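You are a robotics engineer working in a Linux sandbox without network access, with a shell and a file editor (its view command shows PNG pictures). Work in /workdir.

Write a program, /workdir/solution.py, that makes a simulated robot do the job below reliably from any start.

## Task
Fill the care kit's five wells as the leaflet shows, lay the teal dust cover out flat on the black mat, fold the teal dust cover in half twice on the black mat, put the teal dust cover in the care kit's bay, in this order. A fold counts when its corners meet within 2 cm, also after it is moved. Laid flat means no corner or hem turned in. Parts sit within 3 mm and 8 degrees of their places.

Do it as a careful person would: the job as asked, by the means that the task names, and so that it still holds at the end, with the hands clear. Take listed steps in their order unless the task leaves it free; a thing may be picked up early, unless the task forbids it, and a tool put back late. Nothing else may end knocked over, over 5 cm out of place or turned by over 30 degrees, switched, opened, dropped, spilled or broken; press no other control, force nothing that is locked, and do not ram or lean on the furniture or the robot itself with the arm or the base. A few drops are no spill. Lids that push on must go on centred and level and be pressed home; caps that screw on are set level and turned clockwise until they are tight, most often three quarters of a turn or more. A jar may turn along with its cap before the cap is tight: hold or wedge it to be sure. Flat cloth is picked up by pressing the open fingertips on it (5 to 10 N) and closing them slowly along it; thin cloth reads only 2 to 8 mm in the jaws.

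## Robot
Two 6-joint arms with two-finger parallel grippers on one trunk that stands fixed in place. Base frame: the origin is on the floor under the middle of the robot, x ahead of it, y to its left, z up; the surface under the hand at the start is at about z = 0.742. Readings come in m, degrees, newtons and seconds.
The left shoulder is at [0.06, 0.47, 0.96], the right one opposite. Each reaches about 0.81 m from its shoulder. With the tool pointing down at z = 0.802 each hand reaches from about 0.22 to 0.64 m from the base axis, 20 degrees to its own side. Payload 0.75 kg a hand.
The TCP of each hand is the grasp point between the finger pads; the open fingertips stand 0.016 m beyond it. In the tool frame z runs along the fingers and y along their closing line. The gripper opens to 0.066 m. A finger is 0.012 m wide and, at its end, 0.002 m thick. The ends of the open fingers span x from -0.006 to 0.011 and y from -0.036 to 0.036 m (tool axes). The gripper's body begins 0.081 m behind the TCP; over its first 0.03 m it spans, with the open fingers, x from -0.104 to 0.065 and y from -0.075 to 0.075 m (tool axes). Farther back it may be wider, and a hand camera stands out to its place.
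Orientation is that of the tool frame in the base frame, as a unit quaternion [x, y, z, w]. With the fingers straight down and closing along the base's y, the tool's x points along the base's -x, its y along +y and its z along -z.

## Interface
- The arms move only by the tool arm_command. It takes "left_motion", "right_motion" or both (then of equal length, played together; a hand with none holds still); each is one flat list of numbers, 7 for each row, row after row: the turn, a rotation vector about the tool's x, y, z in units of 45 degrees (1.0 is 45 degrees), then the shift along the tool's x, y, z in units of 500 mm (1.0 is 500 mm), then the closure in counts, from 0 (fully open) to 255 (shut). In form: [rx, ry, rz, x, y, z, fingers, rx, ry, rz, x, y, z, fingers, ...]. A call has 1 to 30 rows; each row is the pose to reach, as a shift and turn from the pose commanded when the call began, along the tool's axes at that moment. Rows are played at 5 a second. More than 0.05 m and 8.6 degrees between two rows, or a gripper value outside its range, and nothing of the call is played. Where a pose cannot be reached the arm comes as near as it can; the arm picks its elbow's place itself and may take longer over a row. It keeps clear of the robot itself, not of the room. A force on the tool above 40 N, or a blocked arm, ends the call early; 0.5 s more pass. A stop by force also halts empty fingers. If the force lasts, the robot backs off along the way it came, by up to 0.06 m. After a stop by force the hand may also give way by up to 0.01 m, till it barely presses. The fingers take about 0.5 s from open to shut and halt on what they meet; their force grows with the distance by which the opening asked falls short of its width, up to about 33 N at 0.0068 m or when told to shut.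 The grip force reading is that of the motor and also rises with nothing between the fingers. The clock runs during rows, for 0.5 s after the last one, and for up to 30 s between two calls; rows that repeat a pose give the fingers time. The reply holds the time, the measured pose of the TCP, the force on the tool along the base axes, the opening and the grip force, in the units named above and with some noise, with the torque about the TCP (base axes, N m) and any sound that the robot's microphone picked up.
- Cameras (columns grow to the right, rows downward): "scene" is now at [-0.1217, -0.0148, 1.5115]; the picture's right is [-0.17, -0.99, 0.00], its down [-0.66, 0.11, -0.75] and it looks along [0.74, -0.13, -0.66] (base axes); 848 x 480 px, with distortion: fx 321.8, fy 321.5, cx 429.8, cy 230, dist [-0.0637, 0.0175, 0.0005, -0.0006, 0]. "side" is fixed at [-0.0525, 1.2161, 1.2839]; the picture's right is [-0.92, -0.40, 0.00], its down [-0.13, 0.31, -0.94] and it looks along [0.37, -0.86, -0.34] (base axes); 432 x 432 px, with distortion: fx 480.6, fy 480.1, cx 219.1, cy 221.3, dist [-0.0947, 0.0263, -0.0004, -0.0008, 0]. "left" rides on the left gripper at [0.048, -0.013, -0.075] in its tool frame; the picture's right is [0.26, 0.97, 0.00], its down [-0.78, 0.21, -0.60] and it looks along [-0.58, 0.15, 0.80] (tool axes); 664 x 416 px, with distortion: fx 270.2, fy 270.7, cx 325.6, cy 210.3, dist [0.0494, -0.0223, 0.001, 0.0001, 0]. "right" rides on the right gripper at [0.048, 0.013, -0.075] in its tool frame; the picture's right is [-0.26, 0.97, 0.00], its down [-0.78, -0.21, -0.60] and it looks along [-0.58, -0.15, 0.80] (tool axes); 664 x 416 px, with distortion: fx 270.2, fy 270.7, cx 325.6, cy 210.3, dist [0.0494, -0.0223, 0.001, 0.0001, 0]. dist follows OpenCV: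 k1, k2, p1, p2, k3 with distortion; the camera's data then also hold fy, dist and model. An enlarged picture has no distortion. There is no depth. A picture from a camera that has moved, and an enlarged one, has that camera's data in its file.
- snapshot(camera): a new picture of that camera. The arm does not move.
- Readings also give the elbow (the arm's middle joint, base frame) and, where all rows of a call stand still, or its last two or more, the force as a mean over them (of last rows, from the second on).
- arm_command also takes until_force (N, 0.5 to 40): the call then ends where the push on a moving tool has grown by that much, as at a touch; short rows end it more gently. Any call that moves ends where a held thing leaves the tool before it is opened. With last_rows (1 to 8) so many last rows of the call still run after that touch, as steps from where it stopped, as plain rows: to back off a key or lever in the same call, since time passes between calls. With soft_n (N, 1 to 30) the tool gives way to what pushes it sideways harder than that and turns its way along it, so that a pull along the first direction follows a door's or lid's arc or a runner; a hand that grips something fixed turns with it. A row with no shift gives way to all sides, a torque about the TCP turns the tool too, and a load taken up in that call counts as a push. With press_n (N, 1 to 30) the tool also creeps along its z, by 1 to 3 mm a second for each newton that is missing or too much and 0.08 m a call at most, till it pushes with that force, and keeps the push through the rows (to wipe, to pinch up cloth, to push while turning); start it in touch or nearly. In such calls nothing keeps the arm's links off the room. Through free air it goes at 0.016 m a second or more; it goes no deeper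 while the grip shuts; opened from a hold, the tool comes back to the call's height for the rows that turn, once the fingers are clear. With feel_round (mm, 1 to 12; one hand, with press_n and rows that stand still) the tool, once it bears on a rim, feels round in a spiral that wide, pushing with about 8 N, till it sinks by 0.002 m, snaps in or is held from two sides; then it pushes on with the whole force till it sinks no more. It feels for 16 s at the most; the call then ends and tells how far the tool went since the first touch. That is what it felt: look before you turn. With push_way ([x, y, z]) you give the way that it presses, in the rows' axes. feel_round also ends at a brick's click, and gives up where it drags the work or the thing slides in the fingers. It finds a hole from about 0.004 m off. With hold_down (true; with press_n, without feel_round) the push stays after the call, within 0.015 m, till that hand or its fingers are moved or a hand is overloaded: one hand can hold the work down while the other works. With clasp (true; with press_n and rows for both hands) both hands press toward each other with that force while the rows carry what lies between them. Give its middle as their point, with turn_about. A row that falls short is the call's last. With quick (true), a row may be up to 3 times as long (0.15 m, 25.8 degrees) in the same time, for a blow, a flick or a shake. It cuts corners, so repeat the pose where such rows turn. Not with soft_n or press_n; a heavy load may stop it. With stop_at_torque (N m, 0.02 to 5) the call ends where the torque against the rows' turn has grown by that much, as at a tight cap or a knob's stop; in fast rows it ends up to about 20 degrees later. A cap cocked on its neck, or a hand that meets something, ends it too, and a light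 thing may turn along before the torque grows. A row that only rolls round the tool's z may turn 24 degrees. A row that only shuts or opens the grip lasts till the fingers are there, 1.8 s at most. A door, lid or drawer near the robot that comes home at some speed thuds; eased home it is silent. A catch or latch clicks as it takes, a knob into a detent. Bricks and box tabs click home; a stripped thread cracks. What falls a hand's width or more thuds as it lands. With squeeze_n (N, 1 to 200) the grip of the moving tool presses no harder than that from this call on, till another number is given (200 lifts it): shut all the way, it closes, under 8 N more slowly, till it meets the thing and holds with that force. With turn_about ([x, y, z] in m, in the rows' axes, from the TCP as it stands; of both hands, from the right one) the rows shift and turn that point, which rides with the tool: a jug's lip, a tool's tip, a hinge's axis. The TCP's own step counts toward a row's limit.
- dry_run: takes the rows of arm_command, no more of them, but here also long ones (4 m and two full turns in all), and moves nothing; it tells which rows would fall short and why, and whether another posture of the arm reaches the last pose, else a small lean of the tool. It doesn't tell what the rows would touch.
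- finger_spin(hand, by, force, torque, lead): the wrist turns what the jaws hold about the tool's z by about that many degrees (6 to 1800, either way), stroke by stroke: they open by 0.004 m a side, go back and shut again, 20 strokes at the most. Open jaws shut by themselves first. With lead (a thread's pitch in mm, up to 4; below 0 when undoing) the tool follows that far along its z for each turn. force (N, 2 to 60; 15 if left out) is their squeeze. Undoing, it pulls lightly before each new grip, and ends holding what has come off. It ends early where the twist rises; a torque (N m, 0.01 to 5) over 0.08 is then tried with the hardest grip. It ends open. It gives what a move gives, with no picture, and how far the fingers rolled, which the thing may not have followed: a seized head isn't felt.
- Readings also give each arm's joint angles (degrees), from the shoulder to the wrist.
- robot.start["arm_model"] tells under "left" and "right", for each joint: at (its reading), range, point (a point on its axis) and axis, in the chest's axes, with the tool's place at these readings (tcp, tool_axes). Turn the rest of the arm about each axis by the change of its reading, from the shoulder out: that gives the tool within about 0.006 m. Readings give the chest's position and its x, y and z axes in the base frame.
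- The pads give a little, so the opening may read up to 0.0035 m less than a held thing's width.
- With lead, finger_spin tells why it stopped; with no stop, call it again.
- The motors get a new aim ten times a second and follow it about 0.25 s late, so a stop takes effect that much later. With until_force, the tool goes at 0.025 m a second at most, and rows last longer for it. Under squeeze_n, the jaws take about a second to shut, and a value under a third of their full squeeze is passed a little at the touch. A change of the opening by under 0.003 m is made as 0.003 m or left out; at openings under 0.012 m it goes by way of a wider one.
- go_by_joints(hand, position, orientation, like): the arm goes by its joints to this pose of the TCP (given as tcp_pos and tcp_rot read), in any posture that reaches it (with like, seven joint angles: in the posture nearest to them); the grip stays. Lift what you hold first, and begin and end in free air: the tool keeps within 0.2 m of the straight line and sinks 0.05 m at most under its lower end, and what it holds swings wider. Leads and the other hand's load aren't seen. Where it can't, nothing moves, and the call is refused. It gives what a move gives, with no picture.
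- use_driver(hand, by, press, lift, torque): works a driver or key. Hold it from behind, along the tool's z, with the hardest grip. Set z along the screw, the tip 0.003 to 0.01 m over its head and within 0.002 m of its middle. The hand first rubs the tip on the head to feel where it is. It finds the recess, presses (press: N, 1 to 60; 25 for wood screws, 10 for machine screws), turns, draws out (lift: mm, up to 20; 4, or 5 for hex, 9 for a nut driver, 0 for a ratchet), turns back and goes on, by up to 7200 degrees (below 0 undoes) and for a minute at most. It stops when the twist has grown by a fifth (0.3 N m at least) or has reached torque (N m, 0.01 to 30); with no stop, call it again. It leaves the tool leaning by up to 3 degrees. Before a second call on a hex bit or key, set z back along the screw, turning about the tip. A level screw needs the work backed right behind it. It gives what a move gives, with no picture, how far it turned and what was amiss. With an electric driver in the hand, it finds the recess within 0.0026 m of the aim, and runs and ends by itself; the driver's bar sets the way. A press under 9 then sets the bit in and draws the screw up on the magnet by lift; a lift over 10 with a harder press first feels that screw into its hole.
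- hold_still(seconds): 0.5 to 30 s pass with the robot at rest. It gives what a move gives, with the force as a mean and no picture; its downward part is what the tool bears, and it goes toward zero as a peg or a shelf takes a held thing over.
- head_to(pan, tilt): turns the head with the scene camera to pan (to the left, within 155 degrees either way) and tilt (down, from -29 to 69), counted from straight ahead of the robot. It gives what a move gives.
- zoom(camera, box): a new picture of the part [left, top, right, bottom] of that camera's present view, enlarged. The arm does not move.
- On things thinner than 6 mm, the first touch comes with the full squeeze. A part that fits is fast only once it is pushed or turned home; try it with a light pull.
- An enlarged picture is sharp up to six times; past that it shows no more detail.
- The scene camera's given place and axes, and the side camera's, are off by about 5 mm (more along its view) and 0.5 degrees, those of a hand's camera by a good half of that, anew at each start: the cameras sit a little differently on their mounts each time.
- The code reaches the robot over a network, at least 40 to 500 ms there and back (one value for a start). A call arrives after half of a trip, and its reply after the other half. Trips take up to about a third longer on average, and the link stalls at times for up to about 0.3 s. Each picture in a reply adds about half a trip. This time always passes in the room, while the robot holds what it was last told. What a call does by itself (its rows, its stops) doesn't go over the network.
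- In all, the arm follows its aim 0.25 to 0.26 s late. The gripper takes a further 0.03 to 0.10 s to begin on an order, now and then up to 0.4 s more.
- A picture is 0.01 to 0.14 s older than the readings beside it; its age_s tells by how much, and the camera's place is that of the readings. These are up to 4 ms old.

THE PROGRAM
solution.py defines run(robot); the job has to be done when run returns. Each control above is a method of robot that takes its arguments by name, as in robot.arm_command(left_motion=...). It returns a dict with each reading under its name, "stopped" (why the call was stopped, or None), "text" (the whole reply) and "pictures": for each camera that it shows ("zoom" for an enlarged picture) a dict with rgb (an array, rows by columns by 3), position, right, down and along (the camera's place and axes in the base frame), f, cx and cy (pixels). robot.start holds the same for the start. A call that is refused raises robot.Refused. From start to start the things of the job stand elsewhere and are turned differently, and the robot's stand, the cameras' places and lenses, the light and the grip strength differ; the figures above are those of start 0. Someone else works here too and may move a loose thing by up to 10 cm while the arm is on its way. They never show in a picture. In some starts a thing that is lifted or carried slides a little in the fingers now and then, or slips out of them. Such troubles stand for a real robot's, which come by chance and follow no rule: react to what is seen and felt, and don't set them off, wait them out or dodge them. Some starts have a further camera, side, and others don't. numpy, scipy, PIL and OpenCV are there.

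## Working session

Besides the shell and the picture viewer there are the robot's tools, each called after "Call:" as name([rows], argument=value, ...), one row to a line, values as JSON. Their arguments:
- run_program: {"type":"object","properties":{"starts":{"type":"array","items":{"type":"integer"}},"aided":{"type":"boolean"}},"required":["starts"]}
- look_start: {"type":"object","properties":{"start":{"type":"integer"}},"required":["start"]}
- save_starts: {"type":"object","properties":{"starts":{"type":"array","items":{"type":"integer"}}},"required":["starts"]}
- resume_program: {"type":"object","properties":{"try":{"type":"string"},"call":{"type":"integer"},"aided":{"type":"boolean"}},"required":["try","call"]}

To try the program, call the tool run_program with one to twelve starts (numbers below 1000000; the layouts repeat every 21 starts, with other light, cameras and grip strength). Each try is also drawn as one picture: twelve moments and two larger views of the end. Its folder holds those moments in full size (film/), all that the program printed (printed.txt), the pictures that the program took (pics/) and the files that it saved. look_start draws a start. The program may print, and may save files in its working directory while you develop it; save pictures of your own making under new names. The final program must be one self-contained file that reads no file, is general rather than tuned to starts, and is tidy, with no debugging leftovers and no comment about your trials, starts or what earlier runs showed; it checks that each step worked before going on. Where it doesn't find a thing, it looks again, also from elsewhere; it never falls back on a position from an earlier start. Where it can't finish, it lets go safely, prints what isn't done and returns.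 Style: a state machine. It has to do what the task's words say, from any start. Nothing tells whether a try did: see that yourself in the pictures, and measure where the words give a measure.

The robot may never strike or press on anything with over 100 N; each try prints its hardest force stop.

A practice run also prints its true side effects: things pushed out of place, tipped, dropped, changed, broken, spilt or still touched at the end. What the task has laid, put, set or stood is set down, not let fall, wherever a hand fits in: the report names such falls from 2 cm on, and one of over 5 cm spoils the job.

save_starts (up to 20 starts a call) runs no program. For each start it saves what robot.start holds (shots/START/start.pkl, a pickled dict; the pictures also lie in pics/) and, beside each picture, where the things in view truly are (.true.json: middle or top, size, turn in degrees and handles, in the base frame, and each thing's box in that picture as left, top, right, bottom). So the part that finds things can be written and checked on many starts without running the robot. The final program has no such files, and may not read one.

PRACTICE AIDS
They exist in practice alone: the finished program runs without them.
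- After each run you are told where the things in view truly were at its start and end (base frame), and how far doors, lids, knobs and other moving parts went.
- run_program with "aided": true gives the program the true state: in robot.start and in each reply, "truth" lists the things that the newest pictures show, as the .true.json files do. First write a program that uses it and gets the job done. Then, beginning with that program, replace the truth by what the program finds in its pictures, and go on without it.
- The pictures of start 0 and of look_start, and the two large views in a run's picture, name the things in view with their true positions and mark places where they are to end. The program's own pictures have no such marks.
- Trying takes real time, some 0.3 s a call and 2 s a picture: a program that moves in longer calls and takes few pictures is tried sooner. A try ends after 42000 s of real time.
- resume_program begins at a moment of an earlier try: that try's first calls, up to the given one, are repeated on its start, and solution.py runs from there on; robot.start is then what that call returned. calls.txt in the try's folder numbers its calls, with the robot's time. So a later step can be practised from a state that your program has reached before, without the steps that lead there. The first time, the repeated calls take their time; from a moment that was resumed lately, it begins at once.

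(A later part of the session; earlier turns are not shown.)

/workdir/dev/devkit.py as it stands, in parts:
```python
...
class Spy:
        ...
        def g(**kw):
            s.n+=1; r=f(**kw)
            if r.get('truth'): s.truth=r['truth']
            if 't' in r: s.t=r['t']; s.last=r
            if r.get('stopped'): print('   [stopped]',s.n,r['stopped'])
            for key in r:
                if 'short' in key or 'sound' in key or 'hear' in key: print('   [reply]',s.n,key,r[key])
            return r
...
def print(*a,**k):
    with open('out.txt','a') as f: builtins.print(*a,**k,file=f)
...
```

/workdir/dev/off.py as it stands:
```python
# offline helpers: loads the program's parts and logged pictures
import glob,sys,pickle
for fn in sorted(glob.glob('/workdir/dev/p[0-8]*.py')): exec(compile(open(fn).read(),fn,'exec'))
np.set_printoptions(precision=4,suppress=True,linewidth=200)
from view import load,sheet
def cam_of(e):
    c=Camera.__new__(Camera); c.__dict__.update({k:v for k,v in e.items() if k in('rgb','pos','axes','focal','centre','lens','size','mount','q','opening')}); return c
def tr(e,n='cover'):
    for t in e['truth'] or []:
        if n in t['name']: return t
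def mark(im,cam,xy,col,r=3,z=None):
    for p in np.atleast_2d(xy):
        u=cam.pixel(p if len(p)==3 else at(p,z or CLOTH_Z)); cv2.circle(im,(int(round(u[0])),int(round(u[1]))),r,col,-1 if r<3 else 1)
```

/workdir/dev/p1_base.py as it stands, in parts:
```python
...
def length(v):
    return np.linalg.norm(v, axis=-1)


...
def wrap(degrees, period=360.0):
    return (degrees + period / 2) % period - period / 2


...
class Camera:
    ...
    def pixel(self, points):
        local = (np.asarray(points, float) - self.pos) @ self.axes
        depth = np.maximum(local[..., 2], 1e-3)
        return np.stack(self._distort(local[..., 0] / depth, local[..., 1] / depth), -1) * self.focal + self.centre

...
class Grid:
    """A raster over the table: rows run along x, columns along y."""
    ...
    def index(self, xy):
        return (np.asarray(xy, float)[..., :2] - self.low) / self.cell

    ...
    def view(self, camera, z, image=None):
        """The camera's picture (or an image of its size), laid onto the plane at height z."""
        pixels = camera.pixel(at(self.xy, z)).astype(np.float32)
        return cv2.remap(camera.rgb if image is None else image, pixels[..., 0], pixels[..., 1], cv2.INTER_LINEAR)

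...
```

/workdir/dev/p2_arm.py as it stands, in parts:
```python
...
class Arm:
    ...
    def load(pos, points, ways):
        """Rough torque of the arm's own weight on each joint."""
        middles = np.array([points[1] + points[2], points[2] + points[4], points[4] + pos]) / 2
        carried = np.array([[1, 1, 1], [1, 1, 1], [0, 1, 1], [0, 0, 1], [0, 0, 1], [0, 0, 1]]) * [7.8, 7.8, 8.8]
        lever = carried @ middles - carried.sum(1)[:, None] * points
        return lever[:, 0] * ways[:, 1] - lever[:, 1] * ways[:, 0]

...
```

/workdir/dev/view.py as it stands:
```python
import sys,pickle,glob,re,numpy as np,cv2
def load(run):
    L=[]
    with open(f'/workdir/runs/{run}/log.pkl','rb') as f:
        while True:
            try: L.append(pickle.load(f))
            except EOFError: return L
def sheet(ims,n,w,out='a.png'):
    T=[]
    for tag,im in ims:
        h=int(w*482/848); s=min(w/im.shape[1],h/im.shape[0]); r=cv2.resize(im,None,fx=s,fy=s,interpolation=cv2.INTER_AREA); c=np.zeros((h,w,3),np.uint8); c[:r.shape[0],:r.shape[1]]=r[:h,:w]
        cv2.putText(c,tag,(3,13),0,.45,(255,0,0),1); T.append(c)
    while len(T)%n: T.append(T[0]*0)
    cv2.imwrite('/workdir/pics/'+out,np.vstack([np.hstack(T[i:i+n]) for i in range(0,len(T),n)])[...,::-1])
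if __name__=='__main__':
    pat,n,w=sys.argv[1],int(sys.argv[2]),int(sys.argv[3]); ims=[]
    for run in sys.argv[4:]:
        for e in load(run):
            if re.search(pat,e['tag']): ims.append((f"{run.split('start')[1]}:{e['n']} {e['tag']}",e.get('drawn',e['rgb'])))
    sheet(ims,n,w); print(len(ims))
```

View /workdir/start0/pics/000_scene.png

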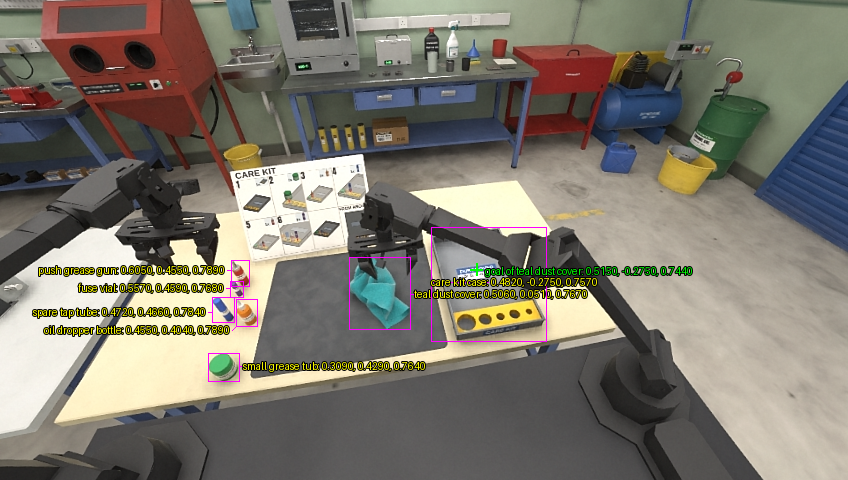

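```bash
cd /workdir/dev; cat > b1.py <<'E'
from off import *
N={'tub':.04,'bottle':.012,'tube':.075,'gun':.055,'vial':.05}
R={'tub':.0245,'bottle':.0165,'tube':.0105,'gun':.0135,'vial':.008}
def hsv(rgb): 
    h=cv2.cvtColor(rgb.astype(np.float32)/255,cv2.COLOR_RGB2HSV); return h
for n in list(N)+['wells']:
  for kind in('zoom','hand'):
    print(n,kind)
    for s in (0,1,2,3,5,6,9,12):
        for e in load('025_start%d'%s):
            if (n!='wells' and e['tag']==kind+n) or (n=='wells' and e['tag']==('kit' if kind=='zoom' else 'wells3')):
                c=cam_of(e); H=hsv(cv2.GaussianBlur(c.rgb,(0,0),.8))
                if n!='wells':
                    t=[t for t in e['truth'] if t['name'].endswith(n)][0]; p=np.array(t['centre'])
                    P=np.array([[p[0]+R[n]*np.cos(a),p[1]+R[n]*np.sin(a),z] for a in np.arange(0,6.3,.3) for z in(.74,t['foot_top_z'][1])])
                else:
                    b=tr(e,'bay')['top']; P=np.array([[x,b[1]+y,.766] for x in(.3,.36) for y in(-.11,.11)])
                m=cv2.fillConvexPoly(np.zeros(H.shape[:2],np.uint8),cv2.convexHull(c.pixel(P).astype(np.int32)),1)>0
                h0={'tub':140,'bottle':27,'tube':222,'gun':0,'vial':275,'wells':45}[n]
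                X=H[m]; X=X[(X[:,1]>.38)&(abs(wrap(X[:,0]-h0))<25)&(X[:,2]>.12)]
                tab=H[(H[...,2]>np.percentile(H[...,2],70))]
                if len(X): print('  ',s,len(X),'h',(np.percentile(wrap(X[:,0]-h0),[5,50,95])+h0).round(0),'s',np.percentile(X[:,1],[5,50,95]).round(2),'v',np.percentile(X[:,2],[5,50,95]).round(2),'table',np.median(tab,0).round(2))
E
python3 b1.py
```

```text
tub zoom
   0 52580 h [118. 137. 138.] s [0.45 0.57 0.59] v [0.36 0.66 0.67] table [41.45  0.24  0.89]
   1 38876 h [123. 138. 141.] s [0.48 0.61 0.79] v [0.28 0.62 0.63] table [46.53  0.23  0.85]
   2 60776 h [124. 136. 137.] s [0.52 0.56 0.69] v [0.25 0.47 0.47] table [45.    0.26  0.58]
   3 39927 h [117. 133. 134.] s [0.5  0.55 0.57] v [0.42 0.65 0.66] table [38.03  0.3   0.94]
   5 43326 h [119. 137. 138.] s [0.46 0.56 0.59] v [0.36 0.62 0.64] table [40.8   0.24  0.85]
   6 39660 h [121. 138. 139.] s [0.47 0.61 0.62] v [0.41 0.62 0.63] table [50.87  0.21  0.83]
   9 41315 h [121. 137. 138.] s [0.49 0.61 0.62] v [0.38 0.58 0.59] table [45.6   0.24  0.8 ]
   12 31654 h [119. 132. 133.] s [0.51 0.56 0.59] v [0.37 0.64 0.65] table [39.43  0.3   0.93]
tub hand
   0 6336 h [138. 143. 144.] s [0.52 0.59 0.62] v [0.47 0.58 0.6 ] table [74.48  0.13  0.77]
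   1 6512 h [136. 137. 138.] s [0.5  0.54 0.56] v [0.64 0.77 0.78] table [57.5   0.18  1.  ]
   2 5373 h [127. 141. 141.] s [0.44 0.59 0.62] v [0.44 0.56 0.57] table [58.06  0.17  0.6 ]
   3 6017 h [125. 129. 131.] s [0.46 0.49 0.52] v [0.64 0.67 0.69] table [38.11  0.29  0.99]
   5 5654 h [132. 136. 137.] s [0.5  0.54 0.58] v [0.58 0.65 0.67] table [41.05  0.24  0.94]
   6 4715 h [127. 137. 138.] s [0.48 0.55 0.57] v [0.55 0.68 0.69] table [52.5   0.2   0.92]
   9 5896 h [130. 134. 135.] s [0.51 0.54 0.56] v [0.56 0.61 0.62] table [44.44  0.26  0.87]
   12 5197 h [131. 134. 135.] s [0.51 0.53 0.56] v [0.59 0.67 0.69] table [42.71  0.24  0.96]
bottle zoom
   0 21100 h [22. 27. 30.] s [0.54 0.8  0.91] v [0.56 0.65 0.88] table [40.71  0.24  0.91]
   1 23517 h [23. 28. 30.] s [0.55 0.8  0.86] v [0.48 0.64 0.75] table [45.96  0.23  0.82]
   2 23024 h [23. 28. 30.] s [0.55 0.81 0.93] v [0.35 0.47 0.57] table [43.9   0.26  0.6 ]
   3 29537 h [21. 26. 29.] s [0.52 0.78 0.92] v [0.55 0.73 0.9 ] table [37.39  0.3   0.93]
   5 27986 h [22. 27. 30.] s [0.55 0.76 0.91] v [0.46 0.65 0.77] table [40.43  0.24  0.76]
   6 23177 h [23. 29. 31.] s [0.55 0.79 0.87] v [0.55 0.64 0.75] table [51.22  0.21  0.77]
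   9 21666 h [23. 28. 30.] s [0.56 0.8  0.9 ] v [0.51 0.62 0.77] table [45.31  0.24  0.79]
   12 24116 h [22. 27. 30.] s [0.49 0.81 0.91] v [0.58 0.74 0.85] table [38.82  0.31  0.88]
bottle hand
   0 2108 h [29. 32. 34.] s [0.43 0.72 0.88] v [0.56 0.67 0.7 ] table [75.56  0.13  0.81]
   1 2641 h [26. 30. 32.] s [0.43 0.73 0.89] v [0.71 0.86 0.91] table [49.62  0.2   0.99]
   2 2114 h [27. 30. 32.] s [0.45 0.76 0.9 ] v [0.56 0.67 0.71] table [56.36  0.17  0.79]
   3 3207 h [24. 27. 30.] s [0.42 0.71 0.92] v [0.65 0.84 0.92] table [37.5   0.3   0.95]
   5 2562 h [24. 28. 30.] s [0.44 0.74 0.9 ] v [0.69 0.85 0.9 ] table [40.71  0.24  0.98]
   6 1919 h [27. 30. 33.] s [0.43 0.75 0.87] v [0.59 0.75 0.82] table [52.34  0.2   0.91]
   9 2439 h [26. 29. 32.] s [0.44 0.78 0.9 ] v [0.58 0.72 0.76] table [43.93  0.26  0.82]
   12 2934 h [25. 28. 32.] s [0.42 0.72 0.9 ] v [0.63 0.8  0.85] table [42.71  0.25  0.93]
tube zoom
   0 18982 h [224. 225. 227.] s [0.46 0.6  0.63] v [0.36 0.48 0.77] table [41.05  0.24  0.91]
   1 33146 h [222. 224. 226.] s [0.44 0.59 0.65] v [0.33 0.44 0.73] table [46.25  0.23  0.8 ]
   2 22874 h [222. 223. 226.] s [0.47 0.61 0.67] v [0.29 0.36 0.53] table [43.9   0.26  0.62]
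   3 14126 h [224. 226. 229.] s [0.41 0.5  0.59] v [0.34 0.45 0.73] table [37.39  0.3   0.9 ]
   5 20405 h [223. 225. 228.] s [0.45 0.58 0.63] v [0.35 0.42 0.68] table [40.75  0.24  0.83]
   6 25851 h [222. 223. 224.] s [0.47 0.61 0.64] v [0.37 0.43 0.71] table [50.67  0.22  0.8 ]
   9 32743 h [222. 223. 225.] s [0.47 0.61 0.64] v [0.36 0.45 0.7 ] table [45.65  0.24  0.76]
   12 23473 h [224. 225. 227.] s [0.44 0.55 0.59] v [0.36 0.49 0.71] table [38.82  0.3   0.87]
tube hand
   0 1806 h [222. 223. 225.] s [0.42 0.64 0.68] v [0.49 0.63 0.75] table [75.56  0.13  0.8 ]
   1 2007 h [223. 224. 228.] s [0.4  0.58 0.64] v [0.47 0.72 0.75] table [49.79  0.21  0.88]
   2 2192 h [223. 223. 226.] s [0.42 0.63 0.66] v [0.49 0.66 0.71] table [56.36  0.17  0.79]
   3 1803 h [225. 226. 231.] s [0.39 0.53 0.58] v [0.51 0.73 0.75] table [37.81  0.29  0.93]
   5 1815 h [224. 225. 230.] s [0.41 0.58 0.61] v [0.54 0.72 0.76] table [41.05  0.24  0.92]
   6 1599 h [222. 223. 227.] s [0.41 0.61 0.64] v [0.57 0.81 0.84] table [52.65  0.2   0.97]
   9 2171 h [223. 224. 228.] s [0.4  0.59 0.62] v [0.46 0.64 0.66] table [44.21  0.26  0.82]
   12 2049 h [223. 224. 228.] s [0.41 0.55 0.61] v [0.56 0.74 0.8 ] table [42.86  0.25  0.97]
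gun zoom
   0 13339 h [ 3.  7. 12.] s [0.54 0.74 0.78] v [0.44 0.56 0.7 ] table [40.68  0.24  0.93]
   1 22933 h [ 3.  8. 14.] s [0.53 0.73 0.77] v [0.42 0.51 0.62] table [46.25  0.23  0.83]
   2 14732 h [ 4.  8. 15.] s [0.55 0.78 0.81] v [0.32 0.39 0.47] table [43.9   0.26  0.62]
   3 17560 h [ 4.  8. 17.] s [0.5  0.76 0.79] v [0.5  0.6  0.73] table [38.57  0.29  0.96]
   5 16455 h [ 3.  6. 11.] s [0.52 0.75 0.83] v [0.41 0.5  0.62] table [40.8   0.24  0.83]
   6 14629 h [ 4.  8. 14.] s [0.55 0.73 0.77] v [0.46 0.53 0.62] table [50.87  0.21  0.84]
   9 25409 h [ 3.  8. 13.] s [0.56 0.74 0.79] v [0.35 0.42 0.54] table [45.96  0.24  0.76]
   12 12710 h [ 5.  8. 16.] s [0.55 0.78 0.81] v [0.53 0.61 0.72] table [39.43  0.3   0.93]
gun hand
   0 1094 h [ 2. 10. 17.] s [0.4  0.55 0.7 ] v [0.42 0.52 0.59] table [75.    0.13  0.8 ]
   1 1564 h [ 4. 12. 20.] s [0.41 0.57 0.73] v [0.53 0.62 0.71] table [49.2   0.21  0.93]
   2 887 h [ 3. 10. 17.] s [0.41 0.61 0.72] v [0.47 0.6  0.67] table [56.47  0.17  0.82]
   3 1934 h [ 5. 12. 21.] s [0.42 0.63 0.77] v [0.59 0.71 0.84] table [37.81  0.29  0.97]
   5 1287 h [ 3. 10. 18.] s [0.41 0.61 0.74] v [0.49 0.58 0.65] table [40.71  0.24  0.89]
   6 938 h [ 4. 10. 19.] s [0.41 0.61 0.75] v [0.52 0.69 0.78] table [52.65  0.2   0.96]
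   9 1156 h [ 4. 11. 21.] s [0.41 0.63 0.78] v [0.44 0.57 0.67] table [44.73  0.26  0.86]
   12 2016 h [ 4. 10. 21.] s [0.42 0.66 0.74] v [0.57 0.69 0.78] table [43.81  0.24  1.  ]
vial zoom
   0 5812 h [270. 280. 284.] s [0.39 0.43 0.5 ] v [0.33 0.42 0.6 ] table [40.71  0.25  0.9 ]
   1 664 h [279. 282. 285.] s [0.38 0.4  0.42] v [0.32 0.33 0.34] table [46.53  0.23  0.83]
   2 6648 h [271. 280. 285.] s [0.4  0.46 0.49] v [0.24 0.28 0.44] table [44.65  0.26  0.64]
   3 6036 h [278. 279. 293.] s [0.39 0.45 0.49] v [0.33 0.5  0.59] table [37.18  0.3   0.9 ]
   5 7096 h [270. 272. 279.] s [0.41 0.48 0.53] v [0.33 0.55 0.58] table [40.41  0.24  0.76]
   6 8480 h [267. 269. 279.] s [0.39 0.46 0.51] v [0.29 0.38 0.58] table [51.22  0.21  0.75]
   9 8824 h [270. 278. 283.] s [0.39 0.44 0.49] v [0.31 0.37 0.58] table [45.31  0.24  0.81]
   12 5900 h [279. 287. 296.] s [0.38 0.43 0.47] v [0.31 0.39 0.57] table [38.57  0.31  0.87]
vial hand
   0 437 h [259. 261. 265.] s [0.39 0.47 0.51] v [0.45 0.64 0.65] table [75.56  0.13  0.83]
   1 439 h [270. 271. 275.] s [0.4  0.44 0.47] v [0.57 0.73 0.73] table [49.81  0.2   1.  ]
   2 525 h [264. 265. 269.] s [0.39 0.45 0.49] v [0.46 0.62 0.63] table [56.47  0.17  0.82]
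   3 590 h [284. 285. 288.] s [0.39 0.41 0.45] v [0.55 0.69 0.69] table [44.78  0.25  1.  ]
   5 524 h [273. 274. 279.] s [0.41 0.45 0.48] v [0.46 0.6  0.61] table [40.    0.25  0.88]
   6 721 h [269. 270. 272.] s [0.42 0.45 0.5 ] v [0.56 0.69 0.7 ] table [51.92  0.21  0.97]
   9 546 h [274. 275. 279.] s [0.41 0.45 0.48] v [0.44 0.54 0.55] table [44.44  0.27  0.8 ]
   12 568 h [275. 276. 280.] s [0.41 0.43 0.48] v [0.52 0.65 0.66] table [42.86  0.25  0.95]
wells zoom
   0 11485 h [41. 44. 45.] s [0.59 0.77 0.82] v [0.34 0.94 0.99] table [41.79  0.24  0.92]
   1 11198 h [42. 46. 47.] s [0.58 0.77 0.84] v [0.29 0.84 0.89] table [46.96  0.22  0.82]
   2 13241 h [41. 45. 46.] s [0.67 0.81 0.88] v [0.21 0.63 0.65] table [44.65  0.26  0.61]
   3 12837 h [38. 43. 43.] s [0.58 0.8  0.86] v [0.33 0.94 0.99] table [38.03  0.3   0.93]
   5 11930 h [40. 44. 45.] s [0.59 0.78 0.84] v [0.29 0.84 0.89] table [41.18  0.24  0.83]
   6 11125 h [44. 47. 48.] s [0.56 0.77 0.83] v [0.29 0.85 0.89] table [51.63  0.21  0.82]
   9 13000 h [42. 45. 46.] s [0.57 0.78 0.85] v [0.29 0.81 0.85] table [46.25  0.23  0.78]
   12 12201 h [39. 43. 44.] s [0.59 0.8  0.85] v [0.31 0.91 0.95] table [39.13  0.31  0.89]
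wells hand
   0 24796 h [39. 45. 46.] s [0.67 0.77 0.84] v [0.26 0.8  0.84] table [42.63  0.26  0.81]
   1 24047 h [39. 45. 47.] s [0.65 0.76 0.82] v [0.33 0.95 1.  ] table [44.44  0.25  0.93]
   2 25612 h [42. 46. 47.] s [0.73 0.78 0.83] v [0.25 0.79 0.82] table [46.96  0.23  0.78]
   3 25450 h [37. 55. 60.] s [0.66 0.71 0.82] v [0.42 1.   1.  ] table [60.    0.19  1.  ]
   5 23213 h [39. 44. 46.] s [0.64 0.77 0.84] v [0.29 0.86 0.91] table [42.35  0.25  0.84]
   6 23004 h [41. 47. 48.] s [0.59 0.75 0.82] v [0.31 0.9  0.93] table [47.31  0.24  0.89]
   9 24295 h [40. 45. 46.] s [0.68 0.79 0.83] v [0.33 0.95 0.99] table [43.88  0.28  0.94]
   12 23466 h [37. 47. 50.] s [0.61 0.76 0.82] v [0.36 1.   1.  ] table [44.78  0.27  1.  ]
```

```bash
cd /workdir/dev; cat > b2.py <<'E'
from off import *
ims=[]
for s in (0,5):
  for e in load('025_start%d'%s):
    if e['tag'] in('kit','wells2','wells3'):
        c=cam_of(e); b=tr(e,'bay')['top']; g=Grid([.27,b[1]-.14],[.41,b[1]+.14],.0003)
        im=g.view(c,.766).copy()
        for x in np.arange(.28,.41,.02): cv2.line(im,(0,int(g.index([x,0])[0])),(20,int(g.index([x,0])[0])),(255,0,0))
        ims.append(im[::-1,::-1])
im=np.vstack([np.hstack([a,b]) for a,b in zip(ims[:3],ims[3:])]); cv2.imwrite('/workdir/pics/a.png',im[...,::-1])
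E
python3 b2.py
```

```text
(no output)
```

View /workdir/pics/a.png

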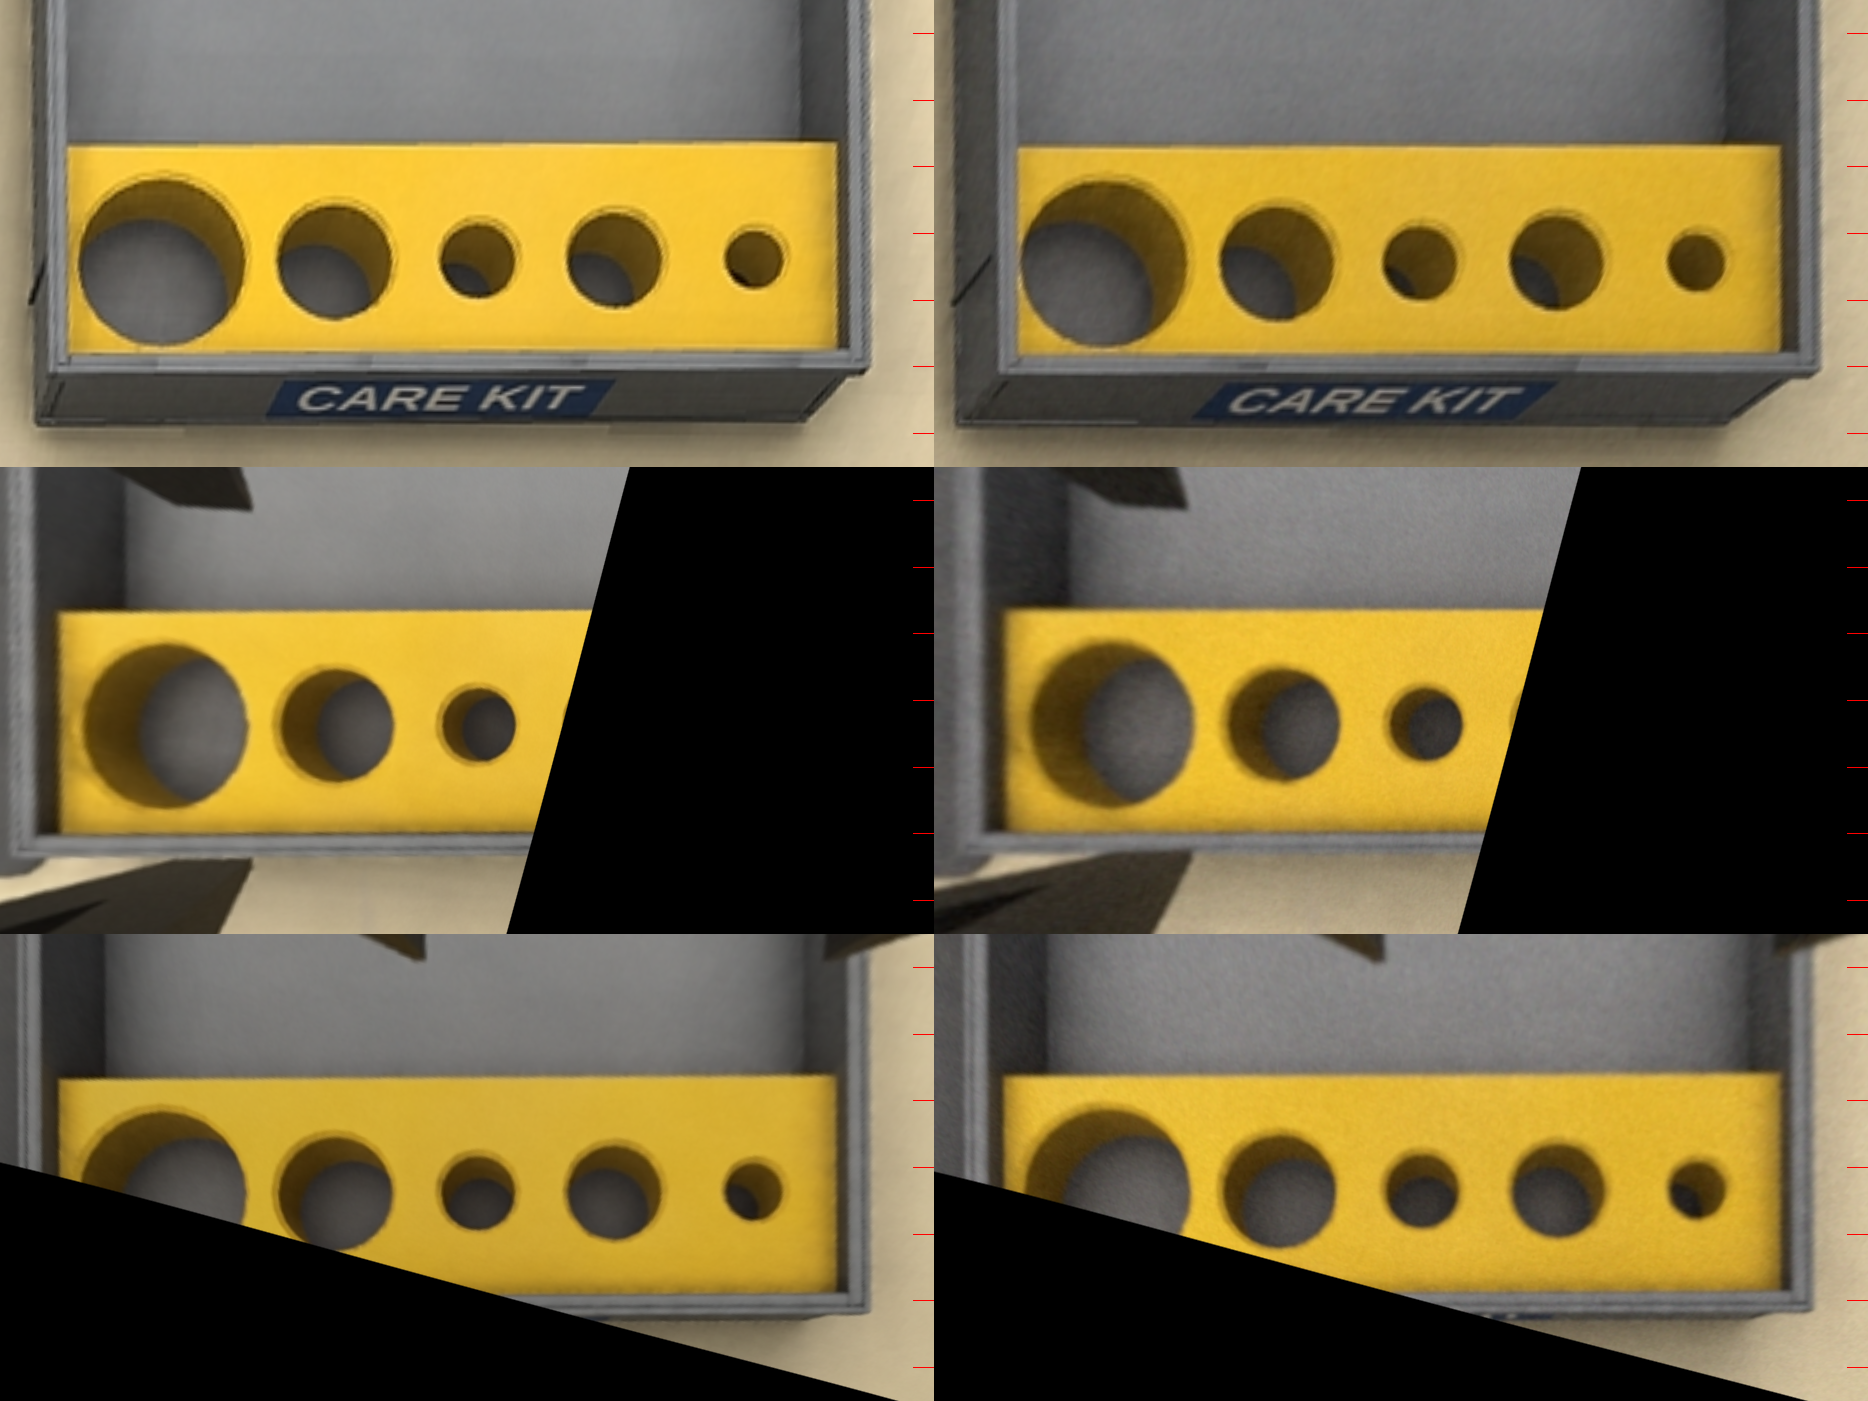

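```bash
cd /workdir/dev; cat > b3.py <<'E'
from off import *
import json
NAMES=('tub','bottle','tube','gun','vial')
for s in (0,1,2,3,5,6,9,12):
    L=load('025_start%d'%s); 
    for n in NAMES+('cover','case'):
        P=[(e['tag'],t['centre']) for e in L for t in e['truth'] if t['name'].endswith(n)]
        for a,b in zip(P,P[1:]):
            if length(np.array(a[1])-b[1])>.003: print(s,n,a,b)
    print(s,[t for t in L[-1]['truth'] if 'leaflet' in t['name']])
for s in range(21):
    T={}
    for fn in glob.glob(f'/workdir/shots/{s}/**/*.true.json',recursive=True):
        d=json.load(open(fn))
        for t in (d if isinstance(d,list) else d.get('things',d.get('truth',[]))): T[t['name']]=t
    c=T['black mat']['top'][1]; out=[]
    for n in NAMES:
        p=[t['centre'] for k,t in T.items() if k.endswith(n)]
        if not p: out.append('%s ?'%n); continue
        p=p[0]; r=length(np.array(p[:2])-[.06,.47]); 
        t=[t for t in range(0,70,2) if np.hypot(r-.216*np.sin(np.radians(t)),.78+.216*np.cos(np.radians(t))-.96)<.58]
        out.append('%.2f,%.2f t%s'%(p[0],p[1]-c,t[0] if t else None))
    lf=T.get('care kit leaflet'); print(s,c,out,lf and (lf['centre'][0],round(lf['centre'][1]-c,3),lf['size'],lf['yaw']))
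E
python3 b3.py
```

```text
0 [{'name': 'care kit leaflet', 'centre': [0.797, 0.247, 0.873], 'size': [0.42, 0.193, 0.265], 'yaw': -87.0, 'tilt': 0, 'foot_top_z': [0.74, 1.005]}]
1 [{'name': 'care kit leaflet', 'centre': [0.819, 0.191, 0.873], 'size': [0.42, 0.193, 0.265], 'yaw': -93.0, 'tilt': 0, 'foot_top_z': [0.74, 1.005]}]
2 [{'name': 'care kit leaflet', 'centre': [0.801, -0.129, 0.873], 'size': [0.42, 0.193, 0.265], 'yaw': -92.0, 'tilt': 0, 'foot_top_z': [0.74, 1.005]}]
3 []
5 []
6 []
9 [{'name': 'care kit leaflet', 'centre': [0.832, 0.254, 0.873], 'size': [0.42, 0.193, 0.265], 'yaw': -101.0, 'tilt': 0, 'foot_top_z': [0.74, 1.005]}]
12 []
0 0.12 ['0.31,0.31 t0', '0.46,0.28 t0', '0.47,0.35 t0', '0.60,0.34 t0', '0.56,0.34 t0'] None
1 0.07 ['0.55,0.26 t0', '0.51,0.33 t0', '0.31,0.42 t0', '0.39,0.32 t0', '0.57,0.43 t0'] None
2 -0.18 ['0.31,0.28 t0', '0.38,0.43 t0', '0.38,0.34 t0', '0.47,0.51 t0', '0.55,0.31 t6'] (0.801, 0.051, [0.42, 0.193, 0.265], -92.0)
3 -0.08 ['0.44,0.55 t0', '0.33,0.30 t0', '0.36,0.37 t0', '0.53,0.33 t0', '0.41,0.36 t0'] None
4 -0.08 ['0.62,0.43 t0', '0.36,0.30 t0', '0.40,0.36 t0', '0.50,0.33 t0', '0.63,0.28 t14'] None
5 -0.08 ['0.42,0.36 t0', '0.34,0.33 t0', '0.40,0.44 t0', '0.43,0.27 t0', '0.29,0.28 t0'] None
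6 0.12 ['0.48,0.33 t0', '0.38,0.33 t0', '0.35,0.41 t0', '0.52,0.44 t0', '0.32,0.35 t0'] None
7 -0.08 ['0.59,0.32 t0', '0.41,0.30 t0', '0.35,0.36 t0', '0.31,0.49 t0', '0.50,0.32 t0'] None
8 0.12 ['0.52,0.30 t0', '0.53,0.49 t0', '0.41,0.39 t0', '0.63,0.31 t0', '0.55,0.39 t0'] None
9 0.12 ['0.56,0.40 t0', '0.64,0.31 t2', '0.36,0.35 t0', '0.30,0.39 t0', '0.58,0.33 t0'] None
10 -0.08 ['0.40,0.50 t0', '0.55,0.29 t0', '0.32,0.35 t0', '0.40,0.33 t0', '0.30,0.28 t0'] None
11 -0.08 ['0.71,0.41 t24', '0.48,0.31 t0', '0.29,0.40 t0', '0.51,0.38 t0', '0.36,0.45 t0'] None
12 -0.08 ['0.50,0.37 t0', '0.43,0.31 t0', '0.37,0.43 t0', '0.64,0.31 t14', '0.44,0.38 t0'] None
13 0.12 ['0.45,0.33 t0', '0.59,0.32 t0', '0.38,0.35 t0', '0.30,0.41 t0', '0.55,0.28 t0'] None
14 -0.08 ['0.39,0.34 t0', '0.67,0.30 t22', '0.49,0.30 t0', '0.54,0.32 t0', '0.56,0.39 t0'] None
15 0.12 ['0.48,0.39 t0', '0.58,0.37 t0', '0.40,0.30 t0', '0.32,0.34 t0', '0.47,0.31 t0'] None
16 -0.08 ['0.40,0.29 t0', '0.55,0.30 t0', '0.31,0.30 t0', '0.28,0.38 t0', '0.57,0.40 t0'] None
17 0.12 ['0.46,0.42 t0', '0.64,0.40 t0', '0.38,0.43 t0', '0.41,0.32 t0', '0.33,0.39 t0'] None
18 -0.08 ['0.43,0.35 t0', '0.29,0.42 t0', '0.37,0.37 t0', '0.48,0.45 t0', '0.53,0.38 t0'] None
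19 0.12 ['0.45,0.32 t0', '0.55,0.35 t0', '0.39,0.38 t0', '0.30,0.36 t0', '0.34,0.43 t0'] None
20 -0.08 ['0.36,0.32 t0', '0.64,0.31 t14', '0.45,0.28 t0', '0.30,0.51 t0', '0.29,0.28 t0'] None
```

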